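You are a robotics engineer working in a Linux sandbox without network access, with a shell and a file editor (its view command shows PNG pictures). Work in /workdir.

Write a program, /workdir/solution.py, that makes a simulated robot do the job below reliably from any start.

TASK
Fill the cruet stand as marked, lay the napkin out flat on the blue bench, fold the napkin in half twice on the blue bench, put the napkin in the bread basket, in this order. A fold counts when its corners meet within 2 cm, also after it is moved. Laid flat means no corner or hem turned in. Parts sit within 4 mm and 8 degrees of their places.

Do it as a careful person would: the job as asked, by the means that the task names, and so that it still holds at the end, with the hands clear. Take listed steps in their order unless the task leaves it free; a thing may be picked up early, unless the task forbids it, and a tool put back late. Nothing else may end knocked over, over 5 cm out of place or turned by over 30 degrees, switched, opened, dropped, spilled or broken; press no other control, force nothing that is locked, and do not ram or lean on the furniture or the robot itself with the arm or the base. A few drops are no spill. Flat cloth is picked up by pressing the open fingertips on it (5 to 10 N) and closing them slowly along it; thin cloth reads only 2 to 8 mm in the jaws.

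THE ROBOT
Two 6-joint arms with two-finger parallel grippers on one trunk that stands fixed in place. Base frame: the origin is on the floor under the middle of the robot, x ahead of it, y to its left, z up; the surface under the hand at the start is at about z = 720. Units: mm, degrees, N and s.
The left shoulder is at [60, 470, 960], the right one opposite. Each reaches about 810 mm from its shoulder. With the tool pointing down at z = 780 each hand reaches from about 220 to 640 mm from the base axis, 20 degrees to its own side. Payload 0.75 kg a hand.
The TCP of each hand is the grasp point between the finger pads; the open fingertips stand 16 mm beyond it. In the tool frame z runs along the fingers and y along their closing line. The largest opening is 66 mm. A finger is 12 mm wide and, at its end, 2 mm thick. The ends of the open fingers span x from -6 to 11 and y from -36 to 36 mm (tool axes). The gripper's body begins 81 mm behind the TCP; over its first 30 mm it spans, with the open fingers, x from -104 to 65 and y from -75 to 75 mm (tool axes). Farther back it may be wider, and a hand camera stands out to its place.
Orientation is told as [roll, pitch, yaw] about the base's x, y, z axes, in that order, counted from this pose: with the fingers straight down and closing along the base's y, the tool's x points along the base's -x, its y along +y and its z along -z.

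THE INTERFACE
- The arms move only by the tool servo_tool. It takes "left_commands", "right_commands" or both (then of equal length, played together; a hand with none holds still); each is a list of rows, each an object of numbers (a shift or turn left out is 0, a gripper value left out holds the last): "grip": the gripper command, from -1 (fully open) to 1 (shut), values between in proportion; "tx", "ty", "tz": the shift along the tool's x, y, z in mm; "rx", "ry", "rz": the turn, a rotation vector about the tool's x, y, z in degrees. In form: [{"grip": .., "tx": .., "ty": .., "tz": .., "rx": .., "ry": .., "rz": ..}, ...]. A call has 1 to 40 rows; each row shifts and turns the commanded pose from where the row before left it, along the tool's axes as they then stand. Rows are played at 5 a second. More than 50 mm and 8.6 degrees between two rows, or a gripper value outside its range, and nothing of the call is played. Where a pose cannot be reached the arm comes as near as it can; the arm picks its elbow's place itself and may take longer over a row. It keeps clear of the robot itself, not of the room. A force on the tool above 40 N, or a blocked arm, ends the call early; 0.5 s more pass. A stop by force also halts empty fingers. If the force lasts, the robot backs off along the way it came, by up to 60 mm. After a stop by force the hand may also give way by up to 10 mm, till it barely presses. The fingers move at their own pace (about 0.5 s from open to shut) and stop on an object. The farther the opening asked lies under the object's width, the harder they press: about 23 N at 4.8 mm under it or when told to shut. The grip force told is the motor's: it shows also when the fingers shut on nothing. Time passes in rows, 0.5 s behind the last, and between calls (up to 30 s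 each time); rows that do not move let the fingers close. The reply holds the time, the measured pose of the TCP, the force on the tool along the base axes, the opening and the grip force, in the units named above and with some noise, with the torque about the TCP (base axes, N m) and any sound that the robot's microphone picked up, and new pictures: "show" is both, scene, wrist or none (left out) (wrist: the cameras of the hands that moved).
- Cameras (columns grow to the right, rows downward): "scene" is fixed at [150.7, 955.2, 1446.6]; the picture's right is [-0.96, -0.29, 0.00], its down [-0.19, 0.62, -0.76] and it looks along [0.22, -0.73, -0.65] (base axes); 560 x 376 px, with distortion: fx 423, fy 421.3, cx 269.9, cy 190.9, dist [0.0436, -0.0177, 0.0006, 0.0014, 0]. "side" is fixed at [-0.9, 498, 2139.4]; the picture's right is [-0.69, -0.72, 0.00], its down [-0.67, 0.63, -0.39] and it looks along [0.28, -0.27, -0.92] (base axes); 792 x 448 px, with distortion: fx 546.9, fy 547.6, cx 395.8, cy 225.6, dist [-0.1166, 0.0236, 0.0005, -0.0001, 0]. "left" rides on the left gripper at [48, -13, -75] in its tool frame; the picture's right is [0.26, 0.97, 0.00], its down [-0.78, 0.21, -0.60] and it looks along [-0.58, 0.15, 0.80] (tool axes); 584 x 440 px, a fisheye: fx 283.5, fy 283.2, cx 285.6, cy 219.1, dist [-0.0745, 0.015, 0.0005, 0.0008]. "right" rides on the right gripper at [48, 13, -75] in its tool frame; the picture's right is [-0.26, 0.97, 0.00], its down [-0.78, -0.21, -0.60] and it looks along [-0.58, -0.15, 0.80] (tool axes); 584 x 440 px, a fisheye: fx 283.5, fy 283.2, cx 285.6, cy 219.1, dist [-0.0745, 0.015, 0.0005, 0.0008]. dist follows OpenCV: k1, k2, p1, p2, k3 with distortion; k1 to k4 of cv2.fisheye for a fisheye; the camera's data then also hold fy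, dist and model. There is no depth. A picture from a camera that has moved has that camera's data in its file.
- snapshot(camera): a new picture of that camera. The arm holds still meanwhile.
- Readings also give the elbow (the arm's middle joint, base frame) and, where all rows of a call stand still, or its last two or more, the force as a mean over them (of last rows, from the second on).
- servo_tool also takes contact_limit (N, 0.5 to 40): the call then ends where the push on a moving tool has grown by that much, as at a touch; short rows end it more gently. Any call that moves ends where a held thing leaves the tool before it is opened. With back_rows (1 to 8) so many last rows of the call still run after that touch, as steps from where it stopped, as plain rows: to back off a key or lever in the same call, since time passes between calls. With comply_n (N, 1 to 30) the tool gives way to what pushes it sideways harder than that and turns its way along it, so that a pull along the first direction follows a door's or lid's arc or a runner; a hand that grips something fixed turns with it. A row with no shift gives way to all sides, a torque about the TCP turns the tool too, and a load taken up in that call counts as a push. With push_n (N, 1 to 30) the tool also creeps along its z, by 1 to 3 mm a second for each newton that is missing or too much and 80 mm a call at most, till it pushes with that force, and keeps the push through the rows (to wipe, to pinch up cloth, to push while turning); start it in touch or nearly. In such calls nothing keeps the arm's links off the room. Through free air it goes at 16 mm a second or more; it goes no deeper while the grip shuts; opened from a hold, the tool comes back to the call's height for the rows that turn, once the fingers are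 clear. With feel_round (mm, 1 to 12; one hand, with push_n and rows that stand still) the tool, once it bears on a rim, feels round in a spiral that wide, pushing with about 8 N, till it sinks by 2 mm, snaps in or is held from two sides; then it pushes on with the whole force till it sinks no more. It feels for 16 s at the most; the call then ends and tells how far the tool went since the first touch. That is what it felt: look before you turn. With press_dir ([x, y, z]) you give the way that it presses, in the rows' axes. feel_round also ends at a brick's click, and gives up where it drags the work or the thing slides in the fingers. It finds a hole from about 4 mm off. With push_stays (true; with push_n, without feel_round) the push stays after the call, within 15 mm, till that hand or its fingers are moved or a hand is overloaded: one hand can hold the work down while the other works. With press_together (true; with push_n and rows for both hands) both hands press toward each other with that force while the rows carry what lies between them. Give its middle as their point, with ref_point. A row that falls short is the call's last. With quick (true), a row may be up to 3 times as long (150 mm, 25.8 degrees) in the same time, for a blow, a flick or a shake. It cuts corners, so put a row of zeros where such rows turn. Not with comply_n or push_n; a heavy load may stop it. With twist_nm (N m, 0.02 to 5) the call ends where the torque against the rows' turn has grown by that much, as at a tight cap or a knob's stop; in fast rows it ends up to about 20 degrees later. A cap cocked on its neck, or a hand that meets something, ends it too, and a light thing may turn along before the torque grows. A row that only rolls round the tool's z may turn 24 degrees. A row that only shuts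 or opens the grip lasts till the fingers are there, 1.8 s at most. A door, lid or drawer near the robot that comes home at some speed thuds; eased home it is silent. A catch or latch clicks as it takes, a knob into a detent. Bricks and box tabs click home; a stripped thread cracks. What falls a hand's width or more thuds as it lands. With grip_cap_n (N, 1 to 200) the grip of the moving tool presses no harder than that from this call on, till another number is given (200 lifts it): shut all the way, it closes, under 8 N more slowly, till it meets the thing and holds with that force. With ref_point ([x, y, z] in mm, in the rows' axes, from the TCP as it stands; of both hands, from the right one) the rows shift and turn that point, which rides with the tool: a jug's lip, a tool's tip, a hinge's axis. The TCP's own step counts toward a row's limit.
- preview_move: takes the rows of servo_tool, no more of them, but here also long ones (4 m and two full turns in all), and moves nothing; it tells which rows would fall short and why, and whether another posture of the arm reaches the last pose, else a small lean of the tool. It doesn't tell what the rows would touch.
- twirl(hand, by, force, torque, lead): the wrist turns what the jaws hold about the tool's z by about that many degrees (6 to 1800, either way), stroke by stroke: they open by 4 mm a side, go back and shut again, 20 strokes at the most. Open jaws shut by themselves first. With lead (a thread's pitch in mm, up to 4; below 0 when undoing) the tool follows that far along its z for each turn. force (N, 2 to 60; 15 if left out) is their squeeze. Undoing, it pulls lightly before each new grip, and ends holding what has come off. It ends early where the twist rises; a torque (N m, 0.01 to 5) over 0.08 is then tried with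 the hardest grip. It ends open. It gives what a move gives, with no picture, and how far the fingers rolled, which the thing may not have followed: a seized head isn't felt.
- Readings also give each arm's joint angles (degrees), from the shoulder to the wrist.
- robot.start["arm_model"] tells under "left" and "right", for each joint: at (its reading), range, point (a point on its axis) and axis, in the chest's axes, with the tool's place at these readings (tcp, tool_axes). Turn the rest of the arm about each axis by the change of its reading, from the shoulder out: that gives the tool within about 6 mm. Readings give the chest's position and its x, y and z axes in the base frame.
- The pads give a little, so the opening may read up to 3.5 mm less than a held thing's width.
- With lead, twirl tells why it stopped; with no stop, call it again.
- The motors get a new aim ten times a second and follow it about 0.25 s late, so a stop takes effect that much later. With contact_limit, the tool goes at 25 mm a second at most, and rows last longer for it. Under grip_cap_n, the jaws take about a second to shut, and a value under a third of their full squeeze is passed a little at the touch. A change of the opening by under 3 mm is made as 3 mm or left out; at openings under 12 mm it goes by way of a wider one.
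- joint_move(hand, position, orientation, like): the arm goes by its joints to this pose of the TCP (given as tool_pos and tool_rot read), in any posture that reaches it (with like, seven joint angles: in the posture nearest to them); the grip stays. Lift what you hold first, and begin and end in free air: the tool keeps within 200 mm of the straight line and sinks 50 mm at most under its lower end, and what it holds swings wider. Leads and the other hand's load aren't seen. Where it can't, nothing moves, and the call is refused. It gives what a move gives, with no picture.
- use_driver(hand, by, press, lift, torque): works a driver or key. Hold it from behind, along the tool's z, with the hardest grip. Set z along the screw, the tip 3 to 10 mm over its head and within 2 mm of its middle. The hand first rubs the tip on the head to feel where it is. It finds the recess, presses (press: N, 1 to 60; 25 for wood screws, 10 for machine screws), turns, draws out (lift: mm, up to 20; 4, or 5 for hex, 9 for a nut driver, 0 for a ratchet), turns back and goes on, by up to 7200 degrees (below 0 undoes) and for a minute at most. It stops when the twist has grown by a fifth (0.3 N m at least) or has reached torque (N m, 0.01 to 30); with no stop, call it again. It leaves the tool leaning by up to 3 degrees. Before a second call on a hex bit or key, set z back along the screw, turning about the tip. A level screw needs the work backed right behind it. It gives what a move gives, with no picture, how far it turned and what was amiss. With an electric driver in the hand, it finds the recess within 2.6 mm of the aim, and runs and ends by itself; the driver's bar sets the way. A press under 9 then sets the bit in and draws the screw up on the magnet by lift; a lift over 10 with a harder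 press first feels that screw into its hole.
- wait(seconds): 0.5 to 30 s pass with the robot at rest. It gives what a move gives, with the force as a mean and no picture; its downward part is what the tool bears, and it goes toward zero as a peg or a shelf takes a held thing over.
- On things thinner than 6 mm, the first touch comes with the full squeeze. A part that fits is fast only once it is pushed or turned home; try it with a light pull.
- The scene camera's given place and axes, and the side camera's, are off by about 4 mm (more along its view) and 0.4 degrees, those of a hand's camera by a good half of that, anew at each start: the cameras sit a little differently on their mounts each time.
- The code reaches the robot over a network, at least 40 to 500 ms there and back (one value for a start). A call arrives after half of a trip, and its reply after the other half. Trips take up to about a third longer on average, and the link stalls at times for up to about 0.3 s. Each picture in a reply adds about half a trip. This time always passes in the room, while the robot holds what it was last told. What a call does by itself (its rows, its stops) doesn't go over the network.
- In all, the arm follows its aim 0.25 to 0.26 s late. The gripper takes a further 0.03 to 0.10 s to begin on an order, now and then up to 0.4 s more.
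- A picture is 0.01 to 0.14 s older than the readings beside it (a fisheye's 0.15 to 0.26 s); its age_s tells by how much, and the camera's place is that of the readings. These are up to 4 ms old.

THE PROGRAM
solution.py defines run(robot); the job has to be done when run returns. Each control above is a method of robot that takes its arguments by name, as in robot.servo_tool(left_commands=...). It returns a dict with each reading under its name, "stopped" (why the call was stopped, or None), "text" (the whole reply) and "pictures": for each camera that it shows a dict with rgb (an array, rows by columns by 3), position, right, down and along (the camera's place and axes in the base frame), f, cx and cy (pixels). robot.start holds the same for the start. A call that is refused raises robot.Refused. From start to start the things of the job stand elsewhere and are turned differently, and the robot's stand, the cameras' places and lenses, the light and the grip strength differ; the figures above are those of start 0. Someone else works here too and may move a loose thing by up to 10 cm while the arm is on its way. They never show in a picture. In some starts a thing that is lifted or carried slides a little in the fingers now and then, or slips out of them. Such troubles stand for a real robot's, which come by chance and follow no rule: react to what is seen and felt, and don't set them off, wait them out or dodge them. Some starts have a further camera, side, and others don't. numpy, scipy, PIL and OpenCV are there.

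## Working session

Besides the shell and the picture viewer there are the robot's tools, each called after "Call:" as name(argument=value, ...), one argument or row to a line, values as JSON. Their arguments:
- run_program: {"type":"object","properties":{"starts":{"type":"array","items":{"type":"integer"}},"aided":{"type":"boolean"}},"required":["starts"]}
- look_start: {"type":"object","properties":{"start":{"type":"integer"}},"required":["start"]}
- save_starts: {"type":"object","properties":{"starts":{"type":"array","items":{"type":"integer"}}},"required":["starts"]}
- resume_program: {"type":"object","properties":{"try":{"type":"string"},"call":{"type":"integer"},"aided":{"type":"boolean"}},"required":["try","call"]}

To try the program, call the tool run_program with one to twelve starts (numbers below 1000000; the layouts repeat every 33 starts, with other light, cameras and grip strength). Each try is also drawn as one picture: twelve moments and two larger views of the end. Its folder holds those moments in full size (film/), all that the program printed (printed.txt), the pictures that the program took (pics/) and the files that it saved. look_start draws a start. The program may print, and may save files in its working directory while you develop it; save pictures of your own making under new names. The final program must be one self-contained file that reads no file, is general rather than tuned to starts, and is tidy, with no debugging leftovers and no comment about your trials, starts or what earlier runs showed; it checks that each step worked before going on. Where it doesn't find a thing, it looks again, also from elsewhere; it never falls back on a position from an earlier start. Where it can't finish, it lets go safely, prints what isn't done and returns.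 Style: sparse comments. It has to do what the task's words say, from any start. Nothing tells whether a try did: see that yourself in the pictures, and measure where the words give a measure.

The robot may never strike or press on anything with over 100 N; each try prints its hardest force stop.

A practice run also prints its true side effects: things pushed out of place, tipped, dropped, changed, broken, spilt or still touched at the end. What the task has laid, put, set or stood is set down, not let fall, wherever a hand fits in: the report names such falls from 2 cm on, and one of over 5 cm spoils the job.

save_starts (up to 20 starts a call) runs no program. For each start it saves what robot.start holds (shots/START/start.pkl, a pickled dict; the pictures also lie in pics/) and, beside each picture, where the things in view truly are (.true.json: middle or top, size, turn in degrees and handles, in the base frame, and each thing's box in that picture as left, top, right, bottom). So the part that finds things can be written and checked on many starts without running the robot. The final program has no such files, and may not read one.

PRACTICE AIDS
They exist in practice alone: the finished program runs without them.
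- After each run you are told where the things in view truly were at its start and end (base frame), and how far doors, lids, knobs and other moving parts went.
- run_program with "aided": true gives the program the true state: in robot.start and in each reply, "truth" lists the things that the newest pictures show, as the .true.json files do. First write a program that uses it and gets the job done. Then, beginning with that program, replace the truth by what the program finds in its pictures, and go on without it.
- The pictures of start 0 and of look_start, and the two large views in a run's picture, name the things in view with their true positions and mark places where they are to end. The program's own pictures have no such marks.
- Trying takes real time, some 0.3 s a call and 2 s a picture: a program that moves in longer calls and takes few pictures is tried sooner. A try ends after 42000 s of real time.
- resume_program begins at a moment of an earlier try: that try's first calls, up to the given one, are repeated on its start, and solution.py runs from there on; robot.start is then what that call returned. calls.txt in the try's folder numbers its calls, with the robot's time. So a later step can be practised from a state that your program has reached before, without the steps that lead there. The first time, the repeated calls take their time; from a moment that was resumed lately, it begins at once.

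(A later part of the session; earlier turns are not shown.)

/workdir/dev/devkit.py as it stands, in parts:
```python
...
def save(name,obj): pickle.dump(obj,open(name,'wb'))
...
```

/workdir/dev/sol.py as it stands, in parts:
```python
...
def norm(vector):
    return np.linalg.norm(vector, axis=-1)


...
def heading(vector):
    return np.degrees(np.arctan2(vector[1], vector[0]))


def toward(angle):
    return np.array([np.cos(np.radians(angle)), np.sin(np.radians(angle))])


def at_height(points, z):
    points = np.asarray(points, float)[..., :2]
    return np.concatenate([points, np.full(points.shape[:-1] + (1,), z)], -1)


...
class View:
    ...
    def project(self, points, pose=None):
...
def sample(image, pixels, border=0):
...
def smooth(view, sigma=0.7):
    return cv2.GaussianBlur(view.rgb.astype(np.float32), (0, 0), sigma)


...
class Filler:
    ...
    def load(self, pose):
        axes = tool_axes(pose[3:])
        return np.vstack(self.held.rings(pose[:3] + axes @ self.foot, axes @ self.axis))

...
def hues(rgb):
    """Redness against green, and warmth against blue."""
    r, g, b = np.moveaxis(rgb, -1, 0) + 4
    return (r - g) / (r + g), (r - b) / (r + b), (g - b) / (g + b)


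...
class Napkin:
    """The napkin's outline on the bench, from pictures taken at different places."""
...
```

```bash
cd /workdir; cat dev/parts/52_mover.py; cat dev/x_u.py; cat dev/tops.py dev/ck.py; cat dev/final.py
```

```text
# ---------------------------------------------------------------- making room on the bench

ZONE = 250.0  # the napkin needs the bench clear this far to each side
BASKET_OUT = 390.0  # nearer than this, the hand cannot lay the napkin in
LEEWAY = 34.0  # how far from its place the stand may be left


class Mover:
    """Slides the stand and the basket along the bench, and keeps count so that they can be put back."""

    def __init__(self, rig, survey):
        self.rig, self.survey, self.room = rig, survey, survey.room
        self.stand_shift, self.basket_shift = np.zeros(2), np.zeros(2)

    def draw(self, arm, pose, width, step):
        """Grips from above and draws the thing along; returns how far it went in the hand."""
        rig = self.rig
        step = np.r_[step, 0, 0, 0, 0]
        self.survey.go(arm, raised(pose, 50), width)
        rig.travel({arm: [pose]}, 60)
        rig.settle([arm], 1.5, 3)
        rig.set_grip({arm: 1}, 4)
        start = arm.pose()
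        print("draw", arm.width, step[:2])
        if 1.5 < arm.width < width - 6:
            rig.move({arm: [raised(pose + step, 1)]}, 45, pressing=True)
            rig.move({arm: [raised(arm.pose(), -1)]}, 45, pressing=True)
        moved = (arm.pose() - start)[:2]
        rig.set_grip({arm: grip_for(width)}, 4)
        rig.travel({arm: [within_reach(arm, raised(arm.goal, 60), 2)]}, 70)
        return moved

    def slide_stand(self, step):
        arm, room = self.rig.left, self.room
        ring = at_height(on_stand(room.stand, np.r_[HANDLE, 0]), HANDLE_TOP - 8)
        radial = heading(ring - arm.shoulder)
        moved = self.draw(arm, np.r_[ring, 0, 0, radial + (room.stand[2] - radial) % 180 - 90], 24, step)
        self.stand_shift += moved
        self.survey.find_stand(room.stand + np.r_[moved, 0])

    def slide_basket(self, step):
        arm, room = self.rig.right, self.room
        rim = room.basket[:2] + (BASKET_HALF - 7) * toward(room.basket[2] - 90)
        moved = self.draw(arm, np.r_[rim, BASKET_RIM + 2, 0, 0, room.basket[2]], 34, step)
        self.basket_shift += moved
        room.basket = room.basket + np.r_[moved, 0]
        self.survey.see_basket()

    def free_step(self, step):
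        """As much of a shift as the stand has room for."""
        room = self.room
        rim = on_stand(room.stand, box_surface((-85, 85), (-70, 70), (0, 0), 15))
        feet = np.array([foot + np.r_[-cruet.radius, 0, cruet.height - 30] for cruet, foot in room.feet().items()
                         if cruet in room.seated] + [rim[0]])
        points = np.vstack([rim, feet])
        gaps = [room.gap(points + np.r_[share * step, 0], ["stand"] + room.seated).min() for share in np.linspace(0, 1, 21)]
        return step * (np.argmin(np.r_[np.array(gaps) > min(8, gaps[0] - 0.5), False]) - 1) / 20

    def make_room(self):
        room, square = self.room, np.array([[1, 1, 0], [1, -1, 0], [-1, 1, 0], [-1, -1, 0]])
        for _ in range(3):
            lack = ZONE - on_stand(room.stand, square * np.r_[STAND_HALF, 0])[:, 1].min()
            if lack > 15:
                self.slide_stand(self.free_step(np.array([0, lack])))
        for _ in range(3):
            reach = room.basket[1] + BASKET_HALF * np.abs(toward(room.basket[2])).sum()
            step = np.array([max(BASKET_OUT - room.basket[0], 0), min(-ZONE - reach, 0)])
            if norm(step) > 15:
                self.slide_basket(step)

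    def put_back(self):
        for _ in range(4):
            if norm(self.basket_shift) > 10:
                self.survey.see_basket()
                self.slide_basket(-self.basket_shift)
        self.survey.park(self.rig.right)
        for _ in range(4):
            excess = self.stand_shift - [np.clip(self.stand_shift[0], -LEEWAY, LEEWAY), 0]
            if norm(excess) > 8:
                self.survey.find_stand()
                self.slide_stand(self.free_step(-excess))
        self.survey.park(self.rig.left)
        if norm(self.basket_shift) > 45 or norm(self.stand_shift) > 48:
            raise Unfinished("the stand or the basket is not back in its place")
from devkit import *
import traceback, x_t
def run(robot):
    D=Dev(robot); g,S,F=D.g,D.S,D.F; room=D.room
    lower=F.lower
    def low(pose):
        c=F.held; lower(pose); e=T(robot.snapshot(camera='left')).get(c.name); print('  TRUE',c.name,e and (inside(e['centre'],*D.ref),e['tilt']),pose)
    F.lower=low
    with quiet():
        if D.label=='start': V=S.begin(); D.mark(); F.search(V); x_t.topple(D); g.wait(3); room.loose={}; D.ck('toppled')
        try: F.fill([])
        except Exception: traceback.print_exc(file=sys.stdout)
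        print('SEATED',seated(g))
"""tops.py cols size RUN:k,k ... : the numbered topNN.png pictures"""
import sys,cv2,numpy as np,os
if os.path.exists('/workdir/dev/o.png'): os.remove('/workdir/dev/o.png')
ims=[]; cols=int(sys.argv[1]); size=int(sys.argv[2])
for a in sys.argv[3:]:
    r,ks=a.split(':')
    for k in ks.split(','):
        im=cv2.imread('/workdir/runs/%s/top%02d.png'%(r,int(k)))
        ims.append(cv2.resize(im,(size,size),interpolation=cv2.INTER_AREA))
ims+=[ims[0]*0]*(-len(ims)%cols)
cv2.imwrite('/workdir/dev/o.png',np.vstack([np.hstack(ims[k:k+cols]) for k in range(0,len(ims),cols)]))
import sys,glob,re
for d in sorted(glob.glob('/workdir/runs/%s*'%sys.argv[1])):
    calls=[l.split() for l in open(d+'/calls.txt') if l[:1].isdigit()]; out=[]
    for t,l in sorted((float(re.findall(r'ck_([\d.]+)_',f)[0]),f.split('_')[-1][:-4]) for f in glob.glob(d+'/ck_*')):
        c=[c for c in calls if c[3]=='wait' and abs(float(c[1])-t)<0.35]
        if len(sys.argv)<3 or any(a==l for a in sys.argv[2:]): out.append('%s:%s'%(l,c[-1][0] if c else '?'))
    print(d.split('/')[-1],*out)
"""parts -> /workdir/dev/final_solution.py (no prints, no hooks)"""
import re,glob,sys,ast
src=''.join(open(f).read() for f in sorted(glob.glob('/workdir/dev/parts/*.py'))); out=[]
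for l in src.split('\n'):
    t=l.strip()
    if t.endswith('# keep'): out.append(l[:-len('  # keep')]); continue
    if t.endswith('# dev') or re.match(r'(print|self\.debug|self\.hands\.debug)\(',t): continue
    out.append(l)
s='\n'.join(out)
s=re.sub(r'\.see\("fold[12]"\)','.see()',s).replace('def see(self, tag="look")','def see(self)').replace('except Mishap as mishap:\n                self.','except Mishap:\n                self.')
ast.parse(s); open('/workdir/dev/final_solution.py','w').write(s)
print(len(s.split('\n')),'lines; long:',[i+1 for i,l in enumerate(s.split('\n')) if len(l)>120][:60]); print([l.strip() for l in s.split('\n') if 'debug' in l or 'print(' in l])
```

```bash
cd /workdir/dev; for s in 24 25 28 29 31 32; do echo == $s; grep -E -A1 "pic[0-9]+ look" ../runs/102_start$s/out.txt | grep -v '^--' | paste - - | sed -e 's/np.float64//g; s/, /,/g; s/\. / /g; s/\.\]/]/g; s/  */ /g' | awk '$5>0.95' | cut -c1-200 | head -7; done; python3 ck.py 102_start24 | cut -c1-400; diff parts/70_cloth.py parts_102/70_cloth.py
```

```text
== 24
 949 pic17 look [[253,-157,1],[250,162,1],[566,182,2],[584,-140,1]] 0.96 top 11 shear -1.4 321 324	 seen 1.016 [331 328 335 338] 0.0 [3 1 6 9] [6 4] [14,14,20,32] 
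 978 pic18 look [[253,-157,1],[240,167,1],[566,182,2],[584,-140,1]] 0.96 top 11 shear -0.0 323 329	 seen 1.011 [330 329 335 334] 0.3 [3 2 6 6] [5 4] [16,16,20,25] 
1448 pic35 look [[321,-144,10],[632,-143,1],[659,167,7],[331,172,2]] 0.96 top 15 shear -3.0 320 314	 seen 1.002 [331 333 331 329] 2.3 [12 21 7 2] [15 6] [14,25,17,12] 
== 25
 506 pic4 look [[287,-158,1],[619,-166,2],[622,164,1],[294,172,1]] 0.97 top 8 shear 0.5 330 330	 seen 1.007 [336 331 327 331] -1.0 [3 6 1 3] [4 4] [10,14,13,16] 
 564 pic6 look [[308,-159,1],[636,-167,2],[643,163,1],[318,172,1]] 0.97 top 8 shear 0.0 327 331	 seen 1.007 [335 332 327 332] -0.9 [5 7 1 6] [5 3] [12,14,14,17] 
1196 pic33 look [[312,165,1],[636,174,5],[649,-156,1],[368,-119,1]] 0.96 top 12 shear -9.1 303 309	 seen 0.996 [325 338 333 325] -1.5 [26 10 1 10] [19 6] [37,16,13,14] 
1337 pic37 look [[568,-193,1],[579,129,5],[251,149,1],[243,-174,11]] 0.97 top 11 shear -1.7 323 327	 seen 1.009 [331 330 331 336] -0.7 [4 7 6 6] [6 4] [16,16,14,14] 
== 28
1210 pic17 look [[593,131,6],[268,155,7],[232,-171,1],[528,-168,1]] 0.96 top 16 shear -7.2 311 317	 seen 0.994 [328 327 330 333] 1.8 [ 4 21 3 4] [15 5] [16,29,11,14] 
1232 pic18 look [[593,131,6],[268,155,7],[232,-171,1],[532,-164,1]] 0.96 top 13 shear -7.3 313 314	 seen 0.991 [330 325 329 333] 1.7 [ 4 20 3 4] [14 4] [17,36,12,14] 
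== 29
 811 pic9 look [[359,162,12],[685,149,1],[661,-178,3],[359,-135,1]] 0.96 top 12 shear -2.9 315 312	 seen 0.995 [326 338 335 320] 2.1 [16 7 4 8] [12 6] [36,13,14,16] 
== 31
 766 pic6 look [[646,-164,1],[639,165,1],[313,145,1],[313,-166,1]] 0.96 top 11 shear 1.5 320 330	 seen 0.994 [331 338 326 324] 0.8 [ 2 5 9 12] [10 6] [14,15,14,12] 
2029 pic45 look [[584,-184,1],[253,-172,2],[256,153,6],[580,135,22]] 0.96 top 22 shear -2.5 328 322	 seen 1.003 [334 328 327 334] -1.6 [7 3 3 5] [6 7] [13,12,12,14] 
== 32
 701 pic3 look [[305,-168,6],[632,-168,1],[630,158,1],[326,154,1]] 0.96 top 14 shear -2.1 316 324	 seen 0.987 [336 338 318 322] -0.7 [16 8 7 8] [12 6] [24,18,19,15] 
102_start24 begun:67 filled:229 room:254 look.0:260 look.1:286 look.2:304 look.3:324 look.4:369 look.5:398 look.6:412 look.7:428 look.8:441 look.9:473 look.10:491 look.11:521 look.12:534 look.13:565 look.14:578 look.15:612 look.16:628 look.17:660 look.18:680 fold1.19:701 fold1.26:755 look.27:784 look.28:820 look.29:844 look.30:880 look.31:918 look.32:934 look.33:962 look.34:978 look.35:994 stowed.
107,110d106
<     def lift_off(self, arms):
<         self.unload(arms)
<         self.rig.travel({arm: [within_reach(arm, raised(arm.pose(), 70), 3)] for arm in arms})
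< 
194c190,191
<         self.lift_off(inward)
---
>         self.unload(inward)
>         rig.travel({arm: [within_reach(arm, raised(arm.pose(), 70), 3)] for arm in inward})
348c345,346
<         self.lift_off(routes)
---
>         self.unload(routes)
>         rig.travel({arm: [within_reach(arm, raised(arm.pose(), 70), 3)] for arm in routes})
443c441,442
<                 self.lift_off([arm])
---
>                 self.unload([arm])
>                 self.rig.travel({arm: [within_reach(arm, raised(arm.pose(), 70), 3)]})
```

```bash
cd /workdir/dev; for s in 24 29; do echo == $s; grep -E -A1 "pic[0-9]+ look" ../runs/102_start$s/out.txt | grep -v '^--' | paste - - | sed -e 's/np.float64//g; s/, /,/g; s/\. / /g; s/\.\]/]/g; s/  */ /g' | awk '$5>0.88' | cut -c1-170 | head -16; done; grep -E "^(spread|trail|unfurl|smooth)|pic" ../runs/102_start24/out.txt | cut -c1-60 | head -36 | grep -v pic
```

```text
== 24
 555 pic5 look [[604,187,14],[363,134,13],[320,-155,1],[642,-135,3]] 0.92 top 21 shear -7.9 284 306	 seen 0.962 [335 331 313 320] 2.8 [ 9 7 11 26] [20 7] [12,12,17,38] 
 578 pic6 look [[604,187,14],[322,162,22],[320,-155,1],[642,-135,3]] 0.93 top 22 shear -1.0 303 320	 seen 0.967 [334 327 315 325] 3.1 [ 8 7 9 12] [9 4] [12,12,19,24] 
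 597 pic7 look [[621,189,12],[322,158,22],[331,-161,1],[654,-133,3]] 0.94 top 22 shear -1.7 312 321	 seen 0.989 [332 331 325 328] 2.5 [ 7 5 5 12] [9 4] [12,12,17,26] 
 613 pic8 look [[594,183,13],[292,158,24],[296,-168,1],[622,-134,3]] 0.95 top 24 shear -2.5 315 322	 seen 0.998 [335 325 328 334] 2.2 [ 4 4 6 12] [8 3] [13,12,17,29] 
 949 pic17 look [[253,-157,1],[250,162,1],[566,182,2],[584,-140,1]] 0.96 top 11 shear -1.4 321 324	 seen 1.016 [331 328 335 338] 0.0 [3 1 6 9] [6 4] [14,14,20,32] 
 978 pic18 look [[253,-157,1],[240,167,1],[566,182,2],[584,-140,1]] 0.96 top 11 shear -0.0 323 329	 seen 1.011 [330 329 335 334] 0.3 [3 2 6 6] [5 4] [16,16,20,25] 
1406 pic33 look [[302,-148,10],[607,-140,1],[635,169,6],[307,166,2]] 0.95 top 18 shear -4.0 317 312	 seen 0.991 [328 333 328 328] 2.3 [13 27 6 1] [19 8] [13,31,16,10] 
1429 pic34 look [[302,-148,10],[610,-140,1],[635,169,6],[307,166,2]] 0.95 top 15 shear -3.7 318 312	 seen 0.993 [329 332 329 329] 2.4 [13 20 7 1] [15 5] [13,22,16,10] 
1448 pic35 look [[321,-144,10],[632,-143,1],[659,167,7],[331,172,2]] 0.96 top 15 shear -3.0 320 314	 seen 1.002 [331 333 331 329] 2.3 [12 21 7 2] [15 6] [14,25,17,12] 
== 29
 722 pic5 look [[326,167,11],[636,132,17],[619,-173,3],[318,-134,1]] 0.9 top 22 shear -4.6 307 303	 seen 0.933 [319 305 331 323] 2.6 [15 5 1 12] [11 7] [24,14,16,11] 
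 742 pic6 look [[356,162,11],[669,140,4],[652,-177,3],[352,-134,1]] 0.91 top 17 shear -4.1 308 307	 seen 0.942 [321 312 334 318] 2.6 [14 7 6 12] [10 5] [22,14,10,14] 
 760 pic7 look [[325,170,12],[650,140,6],[625,-173,3],[323,-136,1]] 0.94 top 15 shear -3.6 315 310	 seen 0.982 [324 323 336 328] 2.0 [16 6 0 9] [11 5] [26,12,9,13] 
 787 pic8 look [[325,170,12],[650,140,6],[624,-174,3],[322,-132,1]] 0.94 top 15 shear -3.9 315 308	 seen 0.983 [324 323 336 328] 2.2 [16 5 0 8] [12 5] [28,14,12,14] 
 811 pic9 look [[359,162,12],[685,149,1],[661,-178,3],[359,-135,1]] 0.96 top 12 shear -2.9 315 312	 seen 0.995 [326 338 335 320] 2.1 [16 7 4 8] [12 6] [36,13,14,16] 
 946 pic12 look [[659,146,1],[339,181,1],[312,-141,1],[611,-172,11]] 0.94 top 13 shear -0.5 312 322	 seen 0.979 [325 330 322 331] 0.4 [5 9 9 5] [9 5] [19,13,17,12] 
1648 pic41 look [[643,166,6],[342,168,1],[345,-161,11],[650,-156,11]] 0.89 top 14 shear 0.6 303 326	 seen 0.922 [305 330 302 331] -1.1 [4 2 4 5] [ 5 10] [13,13,14,13] 
1672 pic42 look [[680,166,6],[379,174,1],[375,-155,11],[688,-154,10]] 0.91 top 14 shear 1.1 308 325	 seen 0.940 [315 332 305 328] -0.9 [5 6 5 6] [5 7] [14,27,13,14] 
1692 pic43 look [[660,159,5],[346,177,1],[338,-157,9],[655,-159,11]] 0.94 top 12 shear 0.7 316 326	 seen 0.974 [323 325 321 335] -0.8 [4 1 5 5] [4 5] [14,14,12,13] 
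1713 pic44 look [[698,161,4],[385,178,1],[376,-154,9],[691,-160,11]] 0.93 top 12 shear 0.8 315 327	 seen 0.967 [318 330 318 332] -0.9 [4 0 5 4] [4 8] [12,13,19,13] 
1769 pic45 look [[557,146,4],[236,163,2],[225,-165,5],[545,-175,12]] 0.94 top 12 shear 0.4 321 325	 seen 0.979 [320 327 325 334] -0.0 [4 2 6 1] [4 3] [14,12,10,12] 
trail [383. 213.] 0.49 left 0 45.0
spread [([608.0, 262.0], 0.22), ([340.0, 101.0], 0.5)] -1  4
trail [324. 100.] 0.56 left 0 66
spread [([574.0, 282.0], 0.06), ([400.0, -10.0], -0.34)] -1 
spread [([363.0, 185.0], 0.25), ([449.0, -51.0], 0.34)] 1  4
unfurl [342. 161.] 38 left 0 0
smooth 1.0 13 4
smooth -1.0 35 4
spread [([291.0, -166.0], 0.75), ([621.0, -140.0], 0.7)] 1 F
unfurl [298. 189.] 35 left 0 0
spread [([237.0, -120.0], 0.76), ([520.0, -164.0], 0.7)] -1 
unfurl [572. 124.] 36 left -12 0
spread [([575.0, 133.0], 0.62), ([580.0, -122.0], 0.51)] 1  
unfurl [634. 108.] 33 left -30 15
spread [([315.0, 128.0], 0.75), ([313.0, -157.0], 0.76)] -1 
unfurl [549. 134.] 30 left -6 0
```

```bash
cd /workdir/dev; cat g16.py | head -40; cat g9.py; sed -n 1,400p parts/30_room.py | grep -n "def \|^[A-Z_, ]* = " 
```

```text
from devkit import *
import sys
out=[]
for f in sorted(glob.glob('/workdir/runs/09[03]_*/look*.pkl')+glob.glob('/workdir/runs/102_*/look*.pkl')):
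    d=pickle.load(open(f,'rb'))
    if d['oc'] is None or not d.get('t') or d['t']['lies_open']<0.9: continue
    r=d['room']; r.__dict__.setdefault('lying',{})
    N=Napkin(d['views'],r)
    if not N.is_open(): continue
    oc=d['oc']; idx=[np.argmin(norm(oc[:,:2]-c)) for c in N.frame]; o=oc[idx]
    off=np.median(o[:,:2]-N.frame,0)
    rec=[(p[:2]-off-c)@t[1] for p,c,t in zip(o,N.frame,N.tips)]
    print(f[14:25],f[-6:-4],'F' if N.is_flat() else ' ','%.3f'%(N.area/SIDE**2),' | '.join('%d z%2d r%3d g%2d b%2d'%(i,p[2]-720,e,g,t[2]) for i,p,e,g,t in zip(idx,o,rec,N.tip_gaps,N.tips)),'sh %.1f %.1f'%(N.shear,shear(oc)[0]),int(N.sides.min()),int(max(N.dents)))
    out.append(f)
save('open_looks.pkl',out)
"""g9.py RUN:k,k ... : orthophotos of looks, with the true corners"""
import sys,glob; sys.path.insert(0,'/workdir/dev')
from devkit import *
ims=[]; cols=int(sys.argv[1]); size=int(sys.argv[2])
for a in sys.argv[3:]:
    r,ks=a.split(':')
    for k in ks.split(','):
        d=pickle.load(open('/workdir/runs/%s/look%02d.pkl'%(r,int(k)),'rb')); oc=d['oc']; c=oc[:,:2].mean(0).round()
        grid=Grid(c-200,c+200,1.0); a,b=[orth(v,grid) for v in d['views']]
        dl,dr=[norm(at_height(grid.points,722)-v.position) for v in d['views']]
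        useL=a[1]&((dl<dr)|~b[1]); im=np.ascontiguousarray(np.where(useL[...,None],a[0],b[0])[::-1,::-1])
        for p in oc:
            q=tuple(int(x) for x in (399-grid.cell(p))[::-1]); cv2.circle(im,q,2,(0,255,0),-1); cv2.putText(im,'%d'%(p[2]-720),q,0,.45,(0,0,0),1)
        cv2.putText(im,'%s %s'%(r[-2:],k),(2,14),0,.5,(255,255,0),1); ims.append(cv2.resize(im,(size,size)))
ims+=[ims[0]*0]*(-len(ims)%cols)
png('o.png',np.vstack([np.hstack(ims[k:k+cols]) for k in range(0,len(ims),cols)]))
5:TIP = 16.0
6:TOUCH_Z = BENCH_Z + 3
7:DECK_EDGE, DECK_TOP = 181.0, 838.0
8:PEDESTAL_RADIUS, PEDESTAL_TOP = 105.0, 920.0
9:BASKET_HALF, BASKET_FLOOR, BASKET_RIM = 125.0, BENCH_Z + 6, BENCH_Z + 30
12:def box_surface(x, y, z, step):
21:def hand_shape(side, width):
34:def hand_points(arm, pose, width):
38:def link_points(arm, pose):
46:def outside(*depths):
52:def from_post(points, xy, radius, top):
56:def from_block(points, place, half, top):
61:def from_deck(points):
65:def from_stand(points, stand):
75:    def __init__(self, calibration):
81:    def stand(self):
84:    def seat(self, cruet, stand=None):
87:    def feet(self, stand=None):
90:    def forget(self, cruet):
94:    def hidden(self, view, margin=6, but=None, stand=None):
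103:    def in_basket(self, points, margin=0):
107:    def front(self):
110:    def before_ledge(self, points):
113:    def gap(self, points, without=()):
130:    def clearance(self, arm, pose, width, without=()):
140:def between_hands(arms, poses, width):
146:def tip_of(pose):
150:def tipped(tip, axes, yaw):
157:def leaned(arm, pose, spare=14):
171:def leaning(arm, tip, yaw):
```

```bash
cd /workdir/dev; cat > g17.py <<'E'
from devkit import *
import sys
def feat(v):
    red,warm,_=hues(smooth(v,0.5)); return np.dstack([red,warm]).astype(np.float32)
def rise(N,F,tip,inward):
    a,b=N.views
    across=toward(heading(inward)+90)
    u,w=np.meshgrid(np.arange(-14,90,1.5),np.arange(-60,60.1,1.5),indexing='ij')
    xy=tip+u[...,None]*inward+w[...,None]*across
    def get(k,pts): return sample(F[k],N.views[k].project(pts))
    def ncc(x,y):
        x=x-x.mean(0); y=y-y.mean(0); return (x*y).sum()/np.sqrt((x*x).sum()*(y*y).sum()+1e-9)
    body=(u>40)&(np.abs(w)<u+8)
    P=at_height(xy[body],722); A=get(0,P)
    sh=[np.array([x,y,0.]) for x in range(-7,8) for y in range(-9,10)]
    s=max(sh,key=lambda s:ncc(A,get(1,P+s)))
    head=(u<16)&(np.abs(w)<28)
    zs=np.arange(-10,40,1.); sc=[]
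    for z in zs:
        P=np.c_[xy[head],722+z*np.clip(1-u[head]/35,0,1.2)]
        sc.append(ncc(get(0,P-s/2),get(1,P+s/2)))
    return zs[np.argmax(sc)],max(sc),s
R=[]
for f in pickle.load(open('open_looks.pkl','rb')):
    d=pickle.load(open(f,'rb')); r=d['room']; r.__dict__.setdefault('lying',{})
    N=Napkin(d['views'],r); F=[feat(v) for v in N.views]
    oc=d['oc']; idx=[np.argmin(norm(oc[:,:2]-c)) for c in N.frame]
    for t,p in zip(N.tips,oc[idx]):
        z,sc,s=rise(N,F,t[0],t[1]); R.append((p[2]-720,z,sc,p[0]))
R=np.array(R); save('rise.pkl',R)
for lo,hi in ((0,3),(3,8.5),(8.5,15),(15,40)):
    m=(R[:,0]>=lo)&(R[:,0]<hi); print(lo,hi,m.sum(),np.percentile(R[m,1],[0,5,25,50,75,95,100]))
E
time python3 g17.py
```

```text
0 3 218 [-10.  -10.   -2.    1.    3.   25.4  39. ]
3 8.5 130 [-10. -10.  -1.   2.   4.  39.  39.]
8.5 15 35 [-10. -10. -10.   4.   6.  39.  39.]
15 40 21 [ 6.  6. 12. 17. 19. 23. 24.]
real	1m16.505s
user	1m14.067s
sys	0m2.474s
```

```bash
cd /workdir/dev; for r in 093 102; do for d in ../runs/${r}_start*; do echo == $d; grep -E "pic[0-9]+ (look|fold1|fold2)|seen" $d/out.txt | paste - - | sed -e 's/np.float64//g; s/, /,/g; s/\. / /g; s/\.\]/]/g; s/  */ /g' | awk '{ if ($3=="fold1" && prev3=="look") {print prev; print $0} else if ($3=="fold2" && prev3=="fold1") print $0; prev=$0; prev3=$3 }' | cut -c1-190; done; done
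```

```text
== ../runs/093_start19
 621 pic7 look [[220,-154,9],[544,-181,2],[559,143,1],[238,167,3]] 0.95 top 14 shear 1.6 323 323	 seen 0.981 [324 328 323 333] 0.5 [7 5 5 1] [5 4] [19,15,11,14] 
 676 pic8 fold1 [[256,-84,1],[260,-86,8],[588,-52,1],[583,-65,1]] 0.48 top 23 gaps [8,13]	 seen 0.484 [339 162 330 155] [ 7 13 1 4] [9 6] [17,25,12,13] [157 159]
 753 pic13 fold2 [[586,-58,17],[573,-70,4],[589,-51,1],[580,-68,1]] 0.25 top 28 gaps [21,17,24,19,7,18]	 seen 0.252 [172 164 160 169] [ 4 10 4 3] [9 4] [12,14,13,13] 
== ../runs/093_start22
 599 pic8 look [[647,-166,6],[641,162,12],[314,173,3],[315,-157,7]] 0.98 top 12 shear -2.4 329 329	 seen 1.007 [333 335 326 332] -1.8 [1 1 0 3] [3 6] [14,12,14,13] 
 656 pic9 fold1 [[258,-93,9],[584,-57,13],[599,-57,1],[264,-89,1]] 0.48 top 19 gaps [19,10]	 seen 0.490 [345 155 336 159] [4 6 1 5] [4 5] [12,17,21,17] [162 156]
 815 pic20 fold2 [[598,-76,1],[578,-64,2],[590,-58,1],[588,-57,9]] 0.25 top 47 gaps [23,19,13,22,14,8]	 seen 0.252 [175 162 168 160] [ 2 7 17 8] [15 9] [15,19,57,17] 
== ../runs/093_start24
== ../runs/093_start25
== ../runs/093_start27
 801 pic11 look [[646,-159,1],[620,164,2],[291,136,1],[319,-186,11]] 0.97 top 11 shear -0.1 324 329	 seen 0.999 [327 333 327 333] -0.7 [4 8 5 6] [6 5] [17,19,18,13] 
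 852 pic12 fold1 [[272,-75,2],[600,-47,4],[604,-43,4],[276,-75,1]] 0.47 top 23 gaps [5,4]	 seen 0.480 [338 158 337 152] [5 7 1 4] [5 3] [14,17,21,15] [154 160]
 924 pic17 fold2 [[595,-50,7],[597,-50,6],[600,-45,3],[588,-52,15]] 0.24 top 34 gaps [2,8,6,10,12,18]	 seen 0.239 [168 154 159 167] [ 7 4 1 10] [7 3] [17,17,17,21] 
== ../runs/093_start28
== ../runs/102_start24
 978 pic18 look [[253,-157,1],[240,167,1],[566,182,2],[584,-140,1]] 0.96 top 11 shear -0.0 323 329	 seen 1.011 [330 329 335 334] 0.3 [3 2 6 6] [5 4] [16,16,20,25] 
1026 pic19 fold1 [[265,-99,4],[591,-57,8],[586,-63,5],[260,-89,1]] 0.5 top 18 gaps [8,11]	 seen 0.518 [338 171 336 166] [ 5 7 3 11] [9 4] [11,20,14,19] [166 168]
== ../runs/102_start25
 506 pic4 look [[287,-158,1],[619,-166,2],[622,164,1],[294,172,1]] 0.97 top 8 shear 0.5 330 330	 seen 1.007 [336 331 327 331] -1.0 [3 6 1 3] [4 4] [10,14,13,16] 
 546 pic5 fold1 [[309,-161,1],[595,-170,1],[607,163,1],[319,172,1]] 0.86 top 23 shear -0.1 287 333	 seen 0.894 [296 330 293 332] -1.2 [5 8 2 6] [6 4] [13,16,14,17] [334 334]
 564 pic6 look [[308,-159,1],[636,-167,2],[643,163,1],[318,172,1]] 0.97 top 8 shear 0.0 327 331	 seen 1.007 [335 332 327 332] -0.9 [5 7 1 6] [5 3] [12,14,14,17] 
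 617 pic7 fold1 [[264,-89,1],[264,-91,2],[592,-47,7],[594,-39,6]] 0.48 top 22 gaps [2,8]	 seen 0.487 [337 161 333 157] [6 3 8 4] [6 3] [14,17,27,17] [157 162]
 687 pic14 fold2 [[585,-36,7],[596,-35,5],[589,-51,7],[591,-44,6]] 0.25 top 25 gaps [11,15,17,10,10,7]	 seen 0.256 [171 161 168 169] [3 8 6 4] [6 7] [14,23,14,12] 
1337 pic37 look [[568,-193,1],[579,129,5],[251,149,1],[243,-174,11]] 0.97 top 11 shear -1.7 323 327	 seen 1.009 [331 330 331 336] -0.7 [4 7 6 6] [6 4] [16,16,14,14] 
1392 pic38 fold1 [[257,-85,1],[583,-57,10],[600,-33,1],[283,-68,0]] 0.5 top 16 gaps [30,31]	 seen 0.506 [344 170 339 156] [ 8 14 6 3] [10 4] [15,14,12,15] [156 166]
1464 pic45 fold2 [[596,-55,2],[588,-59,1],[599,-33,1],[565,-56,25]] 0.26 top 27 gaps [8,22,28,38,33,47]	 seen 0.262 [165 175 166 175] [13 6 10 5] [11 9] [33,16,12,16] 
== ../runs/102_start28
== ../runs/102_start29
 946 pic12 look [[659,146,1],[339,181,1],[312,-141,1],[611,-172,11]] 0.94 top 13 shear -0.5 312 322	 seen 0.979 [325 330 322 331] 0.4 [5 9 9 5] [9 5] [19,13,17,12] 
 997 pic13 fold1 [[569,-64,2],[577,-66,2],[244,-75,4],[247,-57,14]] 0.48 top 15 gaps [8,20]	 seen 0.490 [335 161 336 158] [7 4 1 1] [6 4] [17,13,12,13] [158 163]
1078 pic20 fold2 [[562,-69,3],[570,-70,1],[585,-58,20],[555,-38,3]] 0.25 top 25 gaps [8,31,27,31,35,39]	 seen 0.256 [169 165 167 170] [ 5 12 1 3] [13 6] [14,10,17,13] 
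== ../runs/102_start31
 766 pic6 look [[646,-164,1],[639,165,1],[313,145,1],[313,-166,1]] 0.96 top 11 shear 1.5 320 330	 seen 0.994 [331 338 326 324] 0.8 [ 2 5 9 12] [10 6] [14,15,14,12] 
 824 pic7 fold1 [[264,-94,1],[590,-60,4],[588,-53,5],[262,-90,1]] 0.47 top 24 gaps [7,4]	 seen 0.481 [336 158 336 155] [5 7 2 1] [5 3] [14,17,19,14] [158 158]
 921 pic14 fold2 [[590,-65,2],[592,-61,2],[589,-53,2],[590,-55,6]] 0.25 top 29 gaps [4,11,8,10,7,4]	 seen 0.244 [165 155 163 171] [8 3 5 4] [6 4] [19,17,17,14] 
2029 pic45 look [[584,-184,1],[253,-172,2],[256,153,6],[580,135,22]] 0.96 top 22 shear -2.5 328 322	 seen 1.003 [334 328 327 334] -1.6 [7 3 3 5] [6 7] [13,12,12,14] 
2091 pic46 fold1 [[257,-89,7],[270,-75,8],[591,-54,2],[578,-59,20]] 0.48 top 22 gaps [19,23]	 seen 0.492 [343 154 329 166] [5 9 1 2] [6 4] [10,22,17,14] [165 156]
== ../runs/102_start32
 722 pic4 look [[340,-166,7],[668,-166,1],[672,155,1],[367,158,1]] 0.95 top 14 shear -2.5 317 323	 seen 0.987 [337 333 319 325] -0.6 [8 9 6 7] [10 6] [10,19,21,15] 
 773 pic5 fold1 [[251,-84,1],[256,-90,2],[578,-66,1],[576,-37,7]] 0.5 top 18 gaps [7,29]	 seen 0.507 [334 165 335 166] [ 6 10 1 3] [7 5] [16,19,13,13] [165 165]
```

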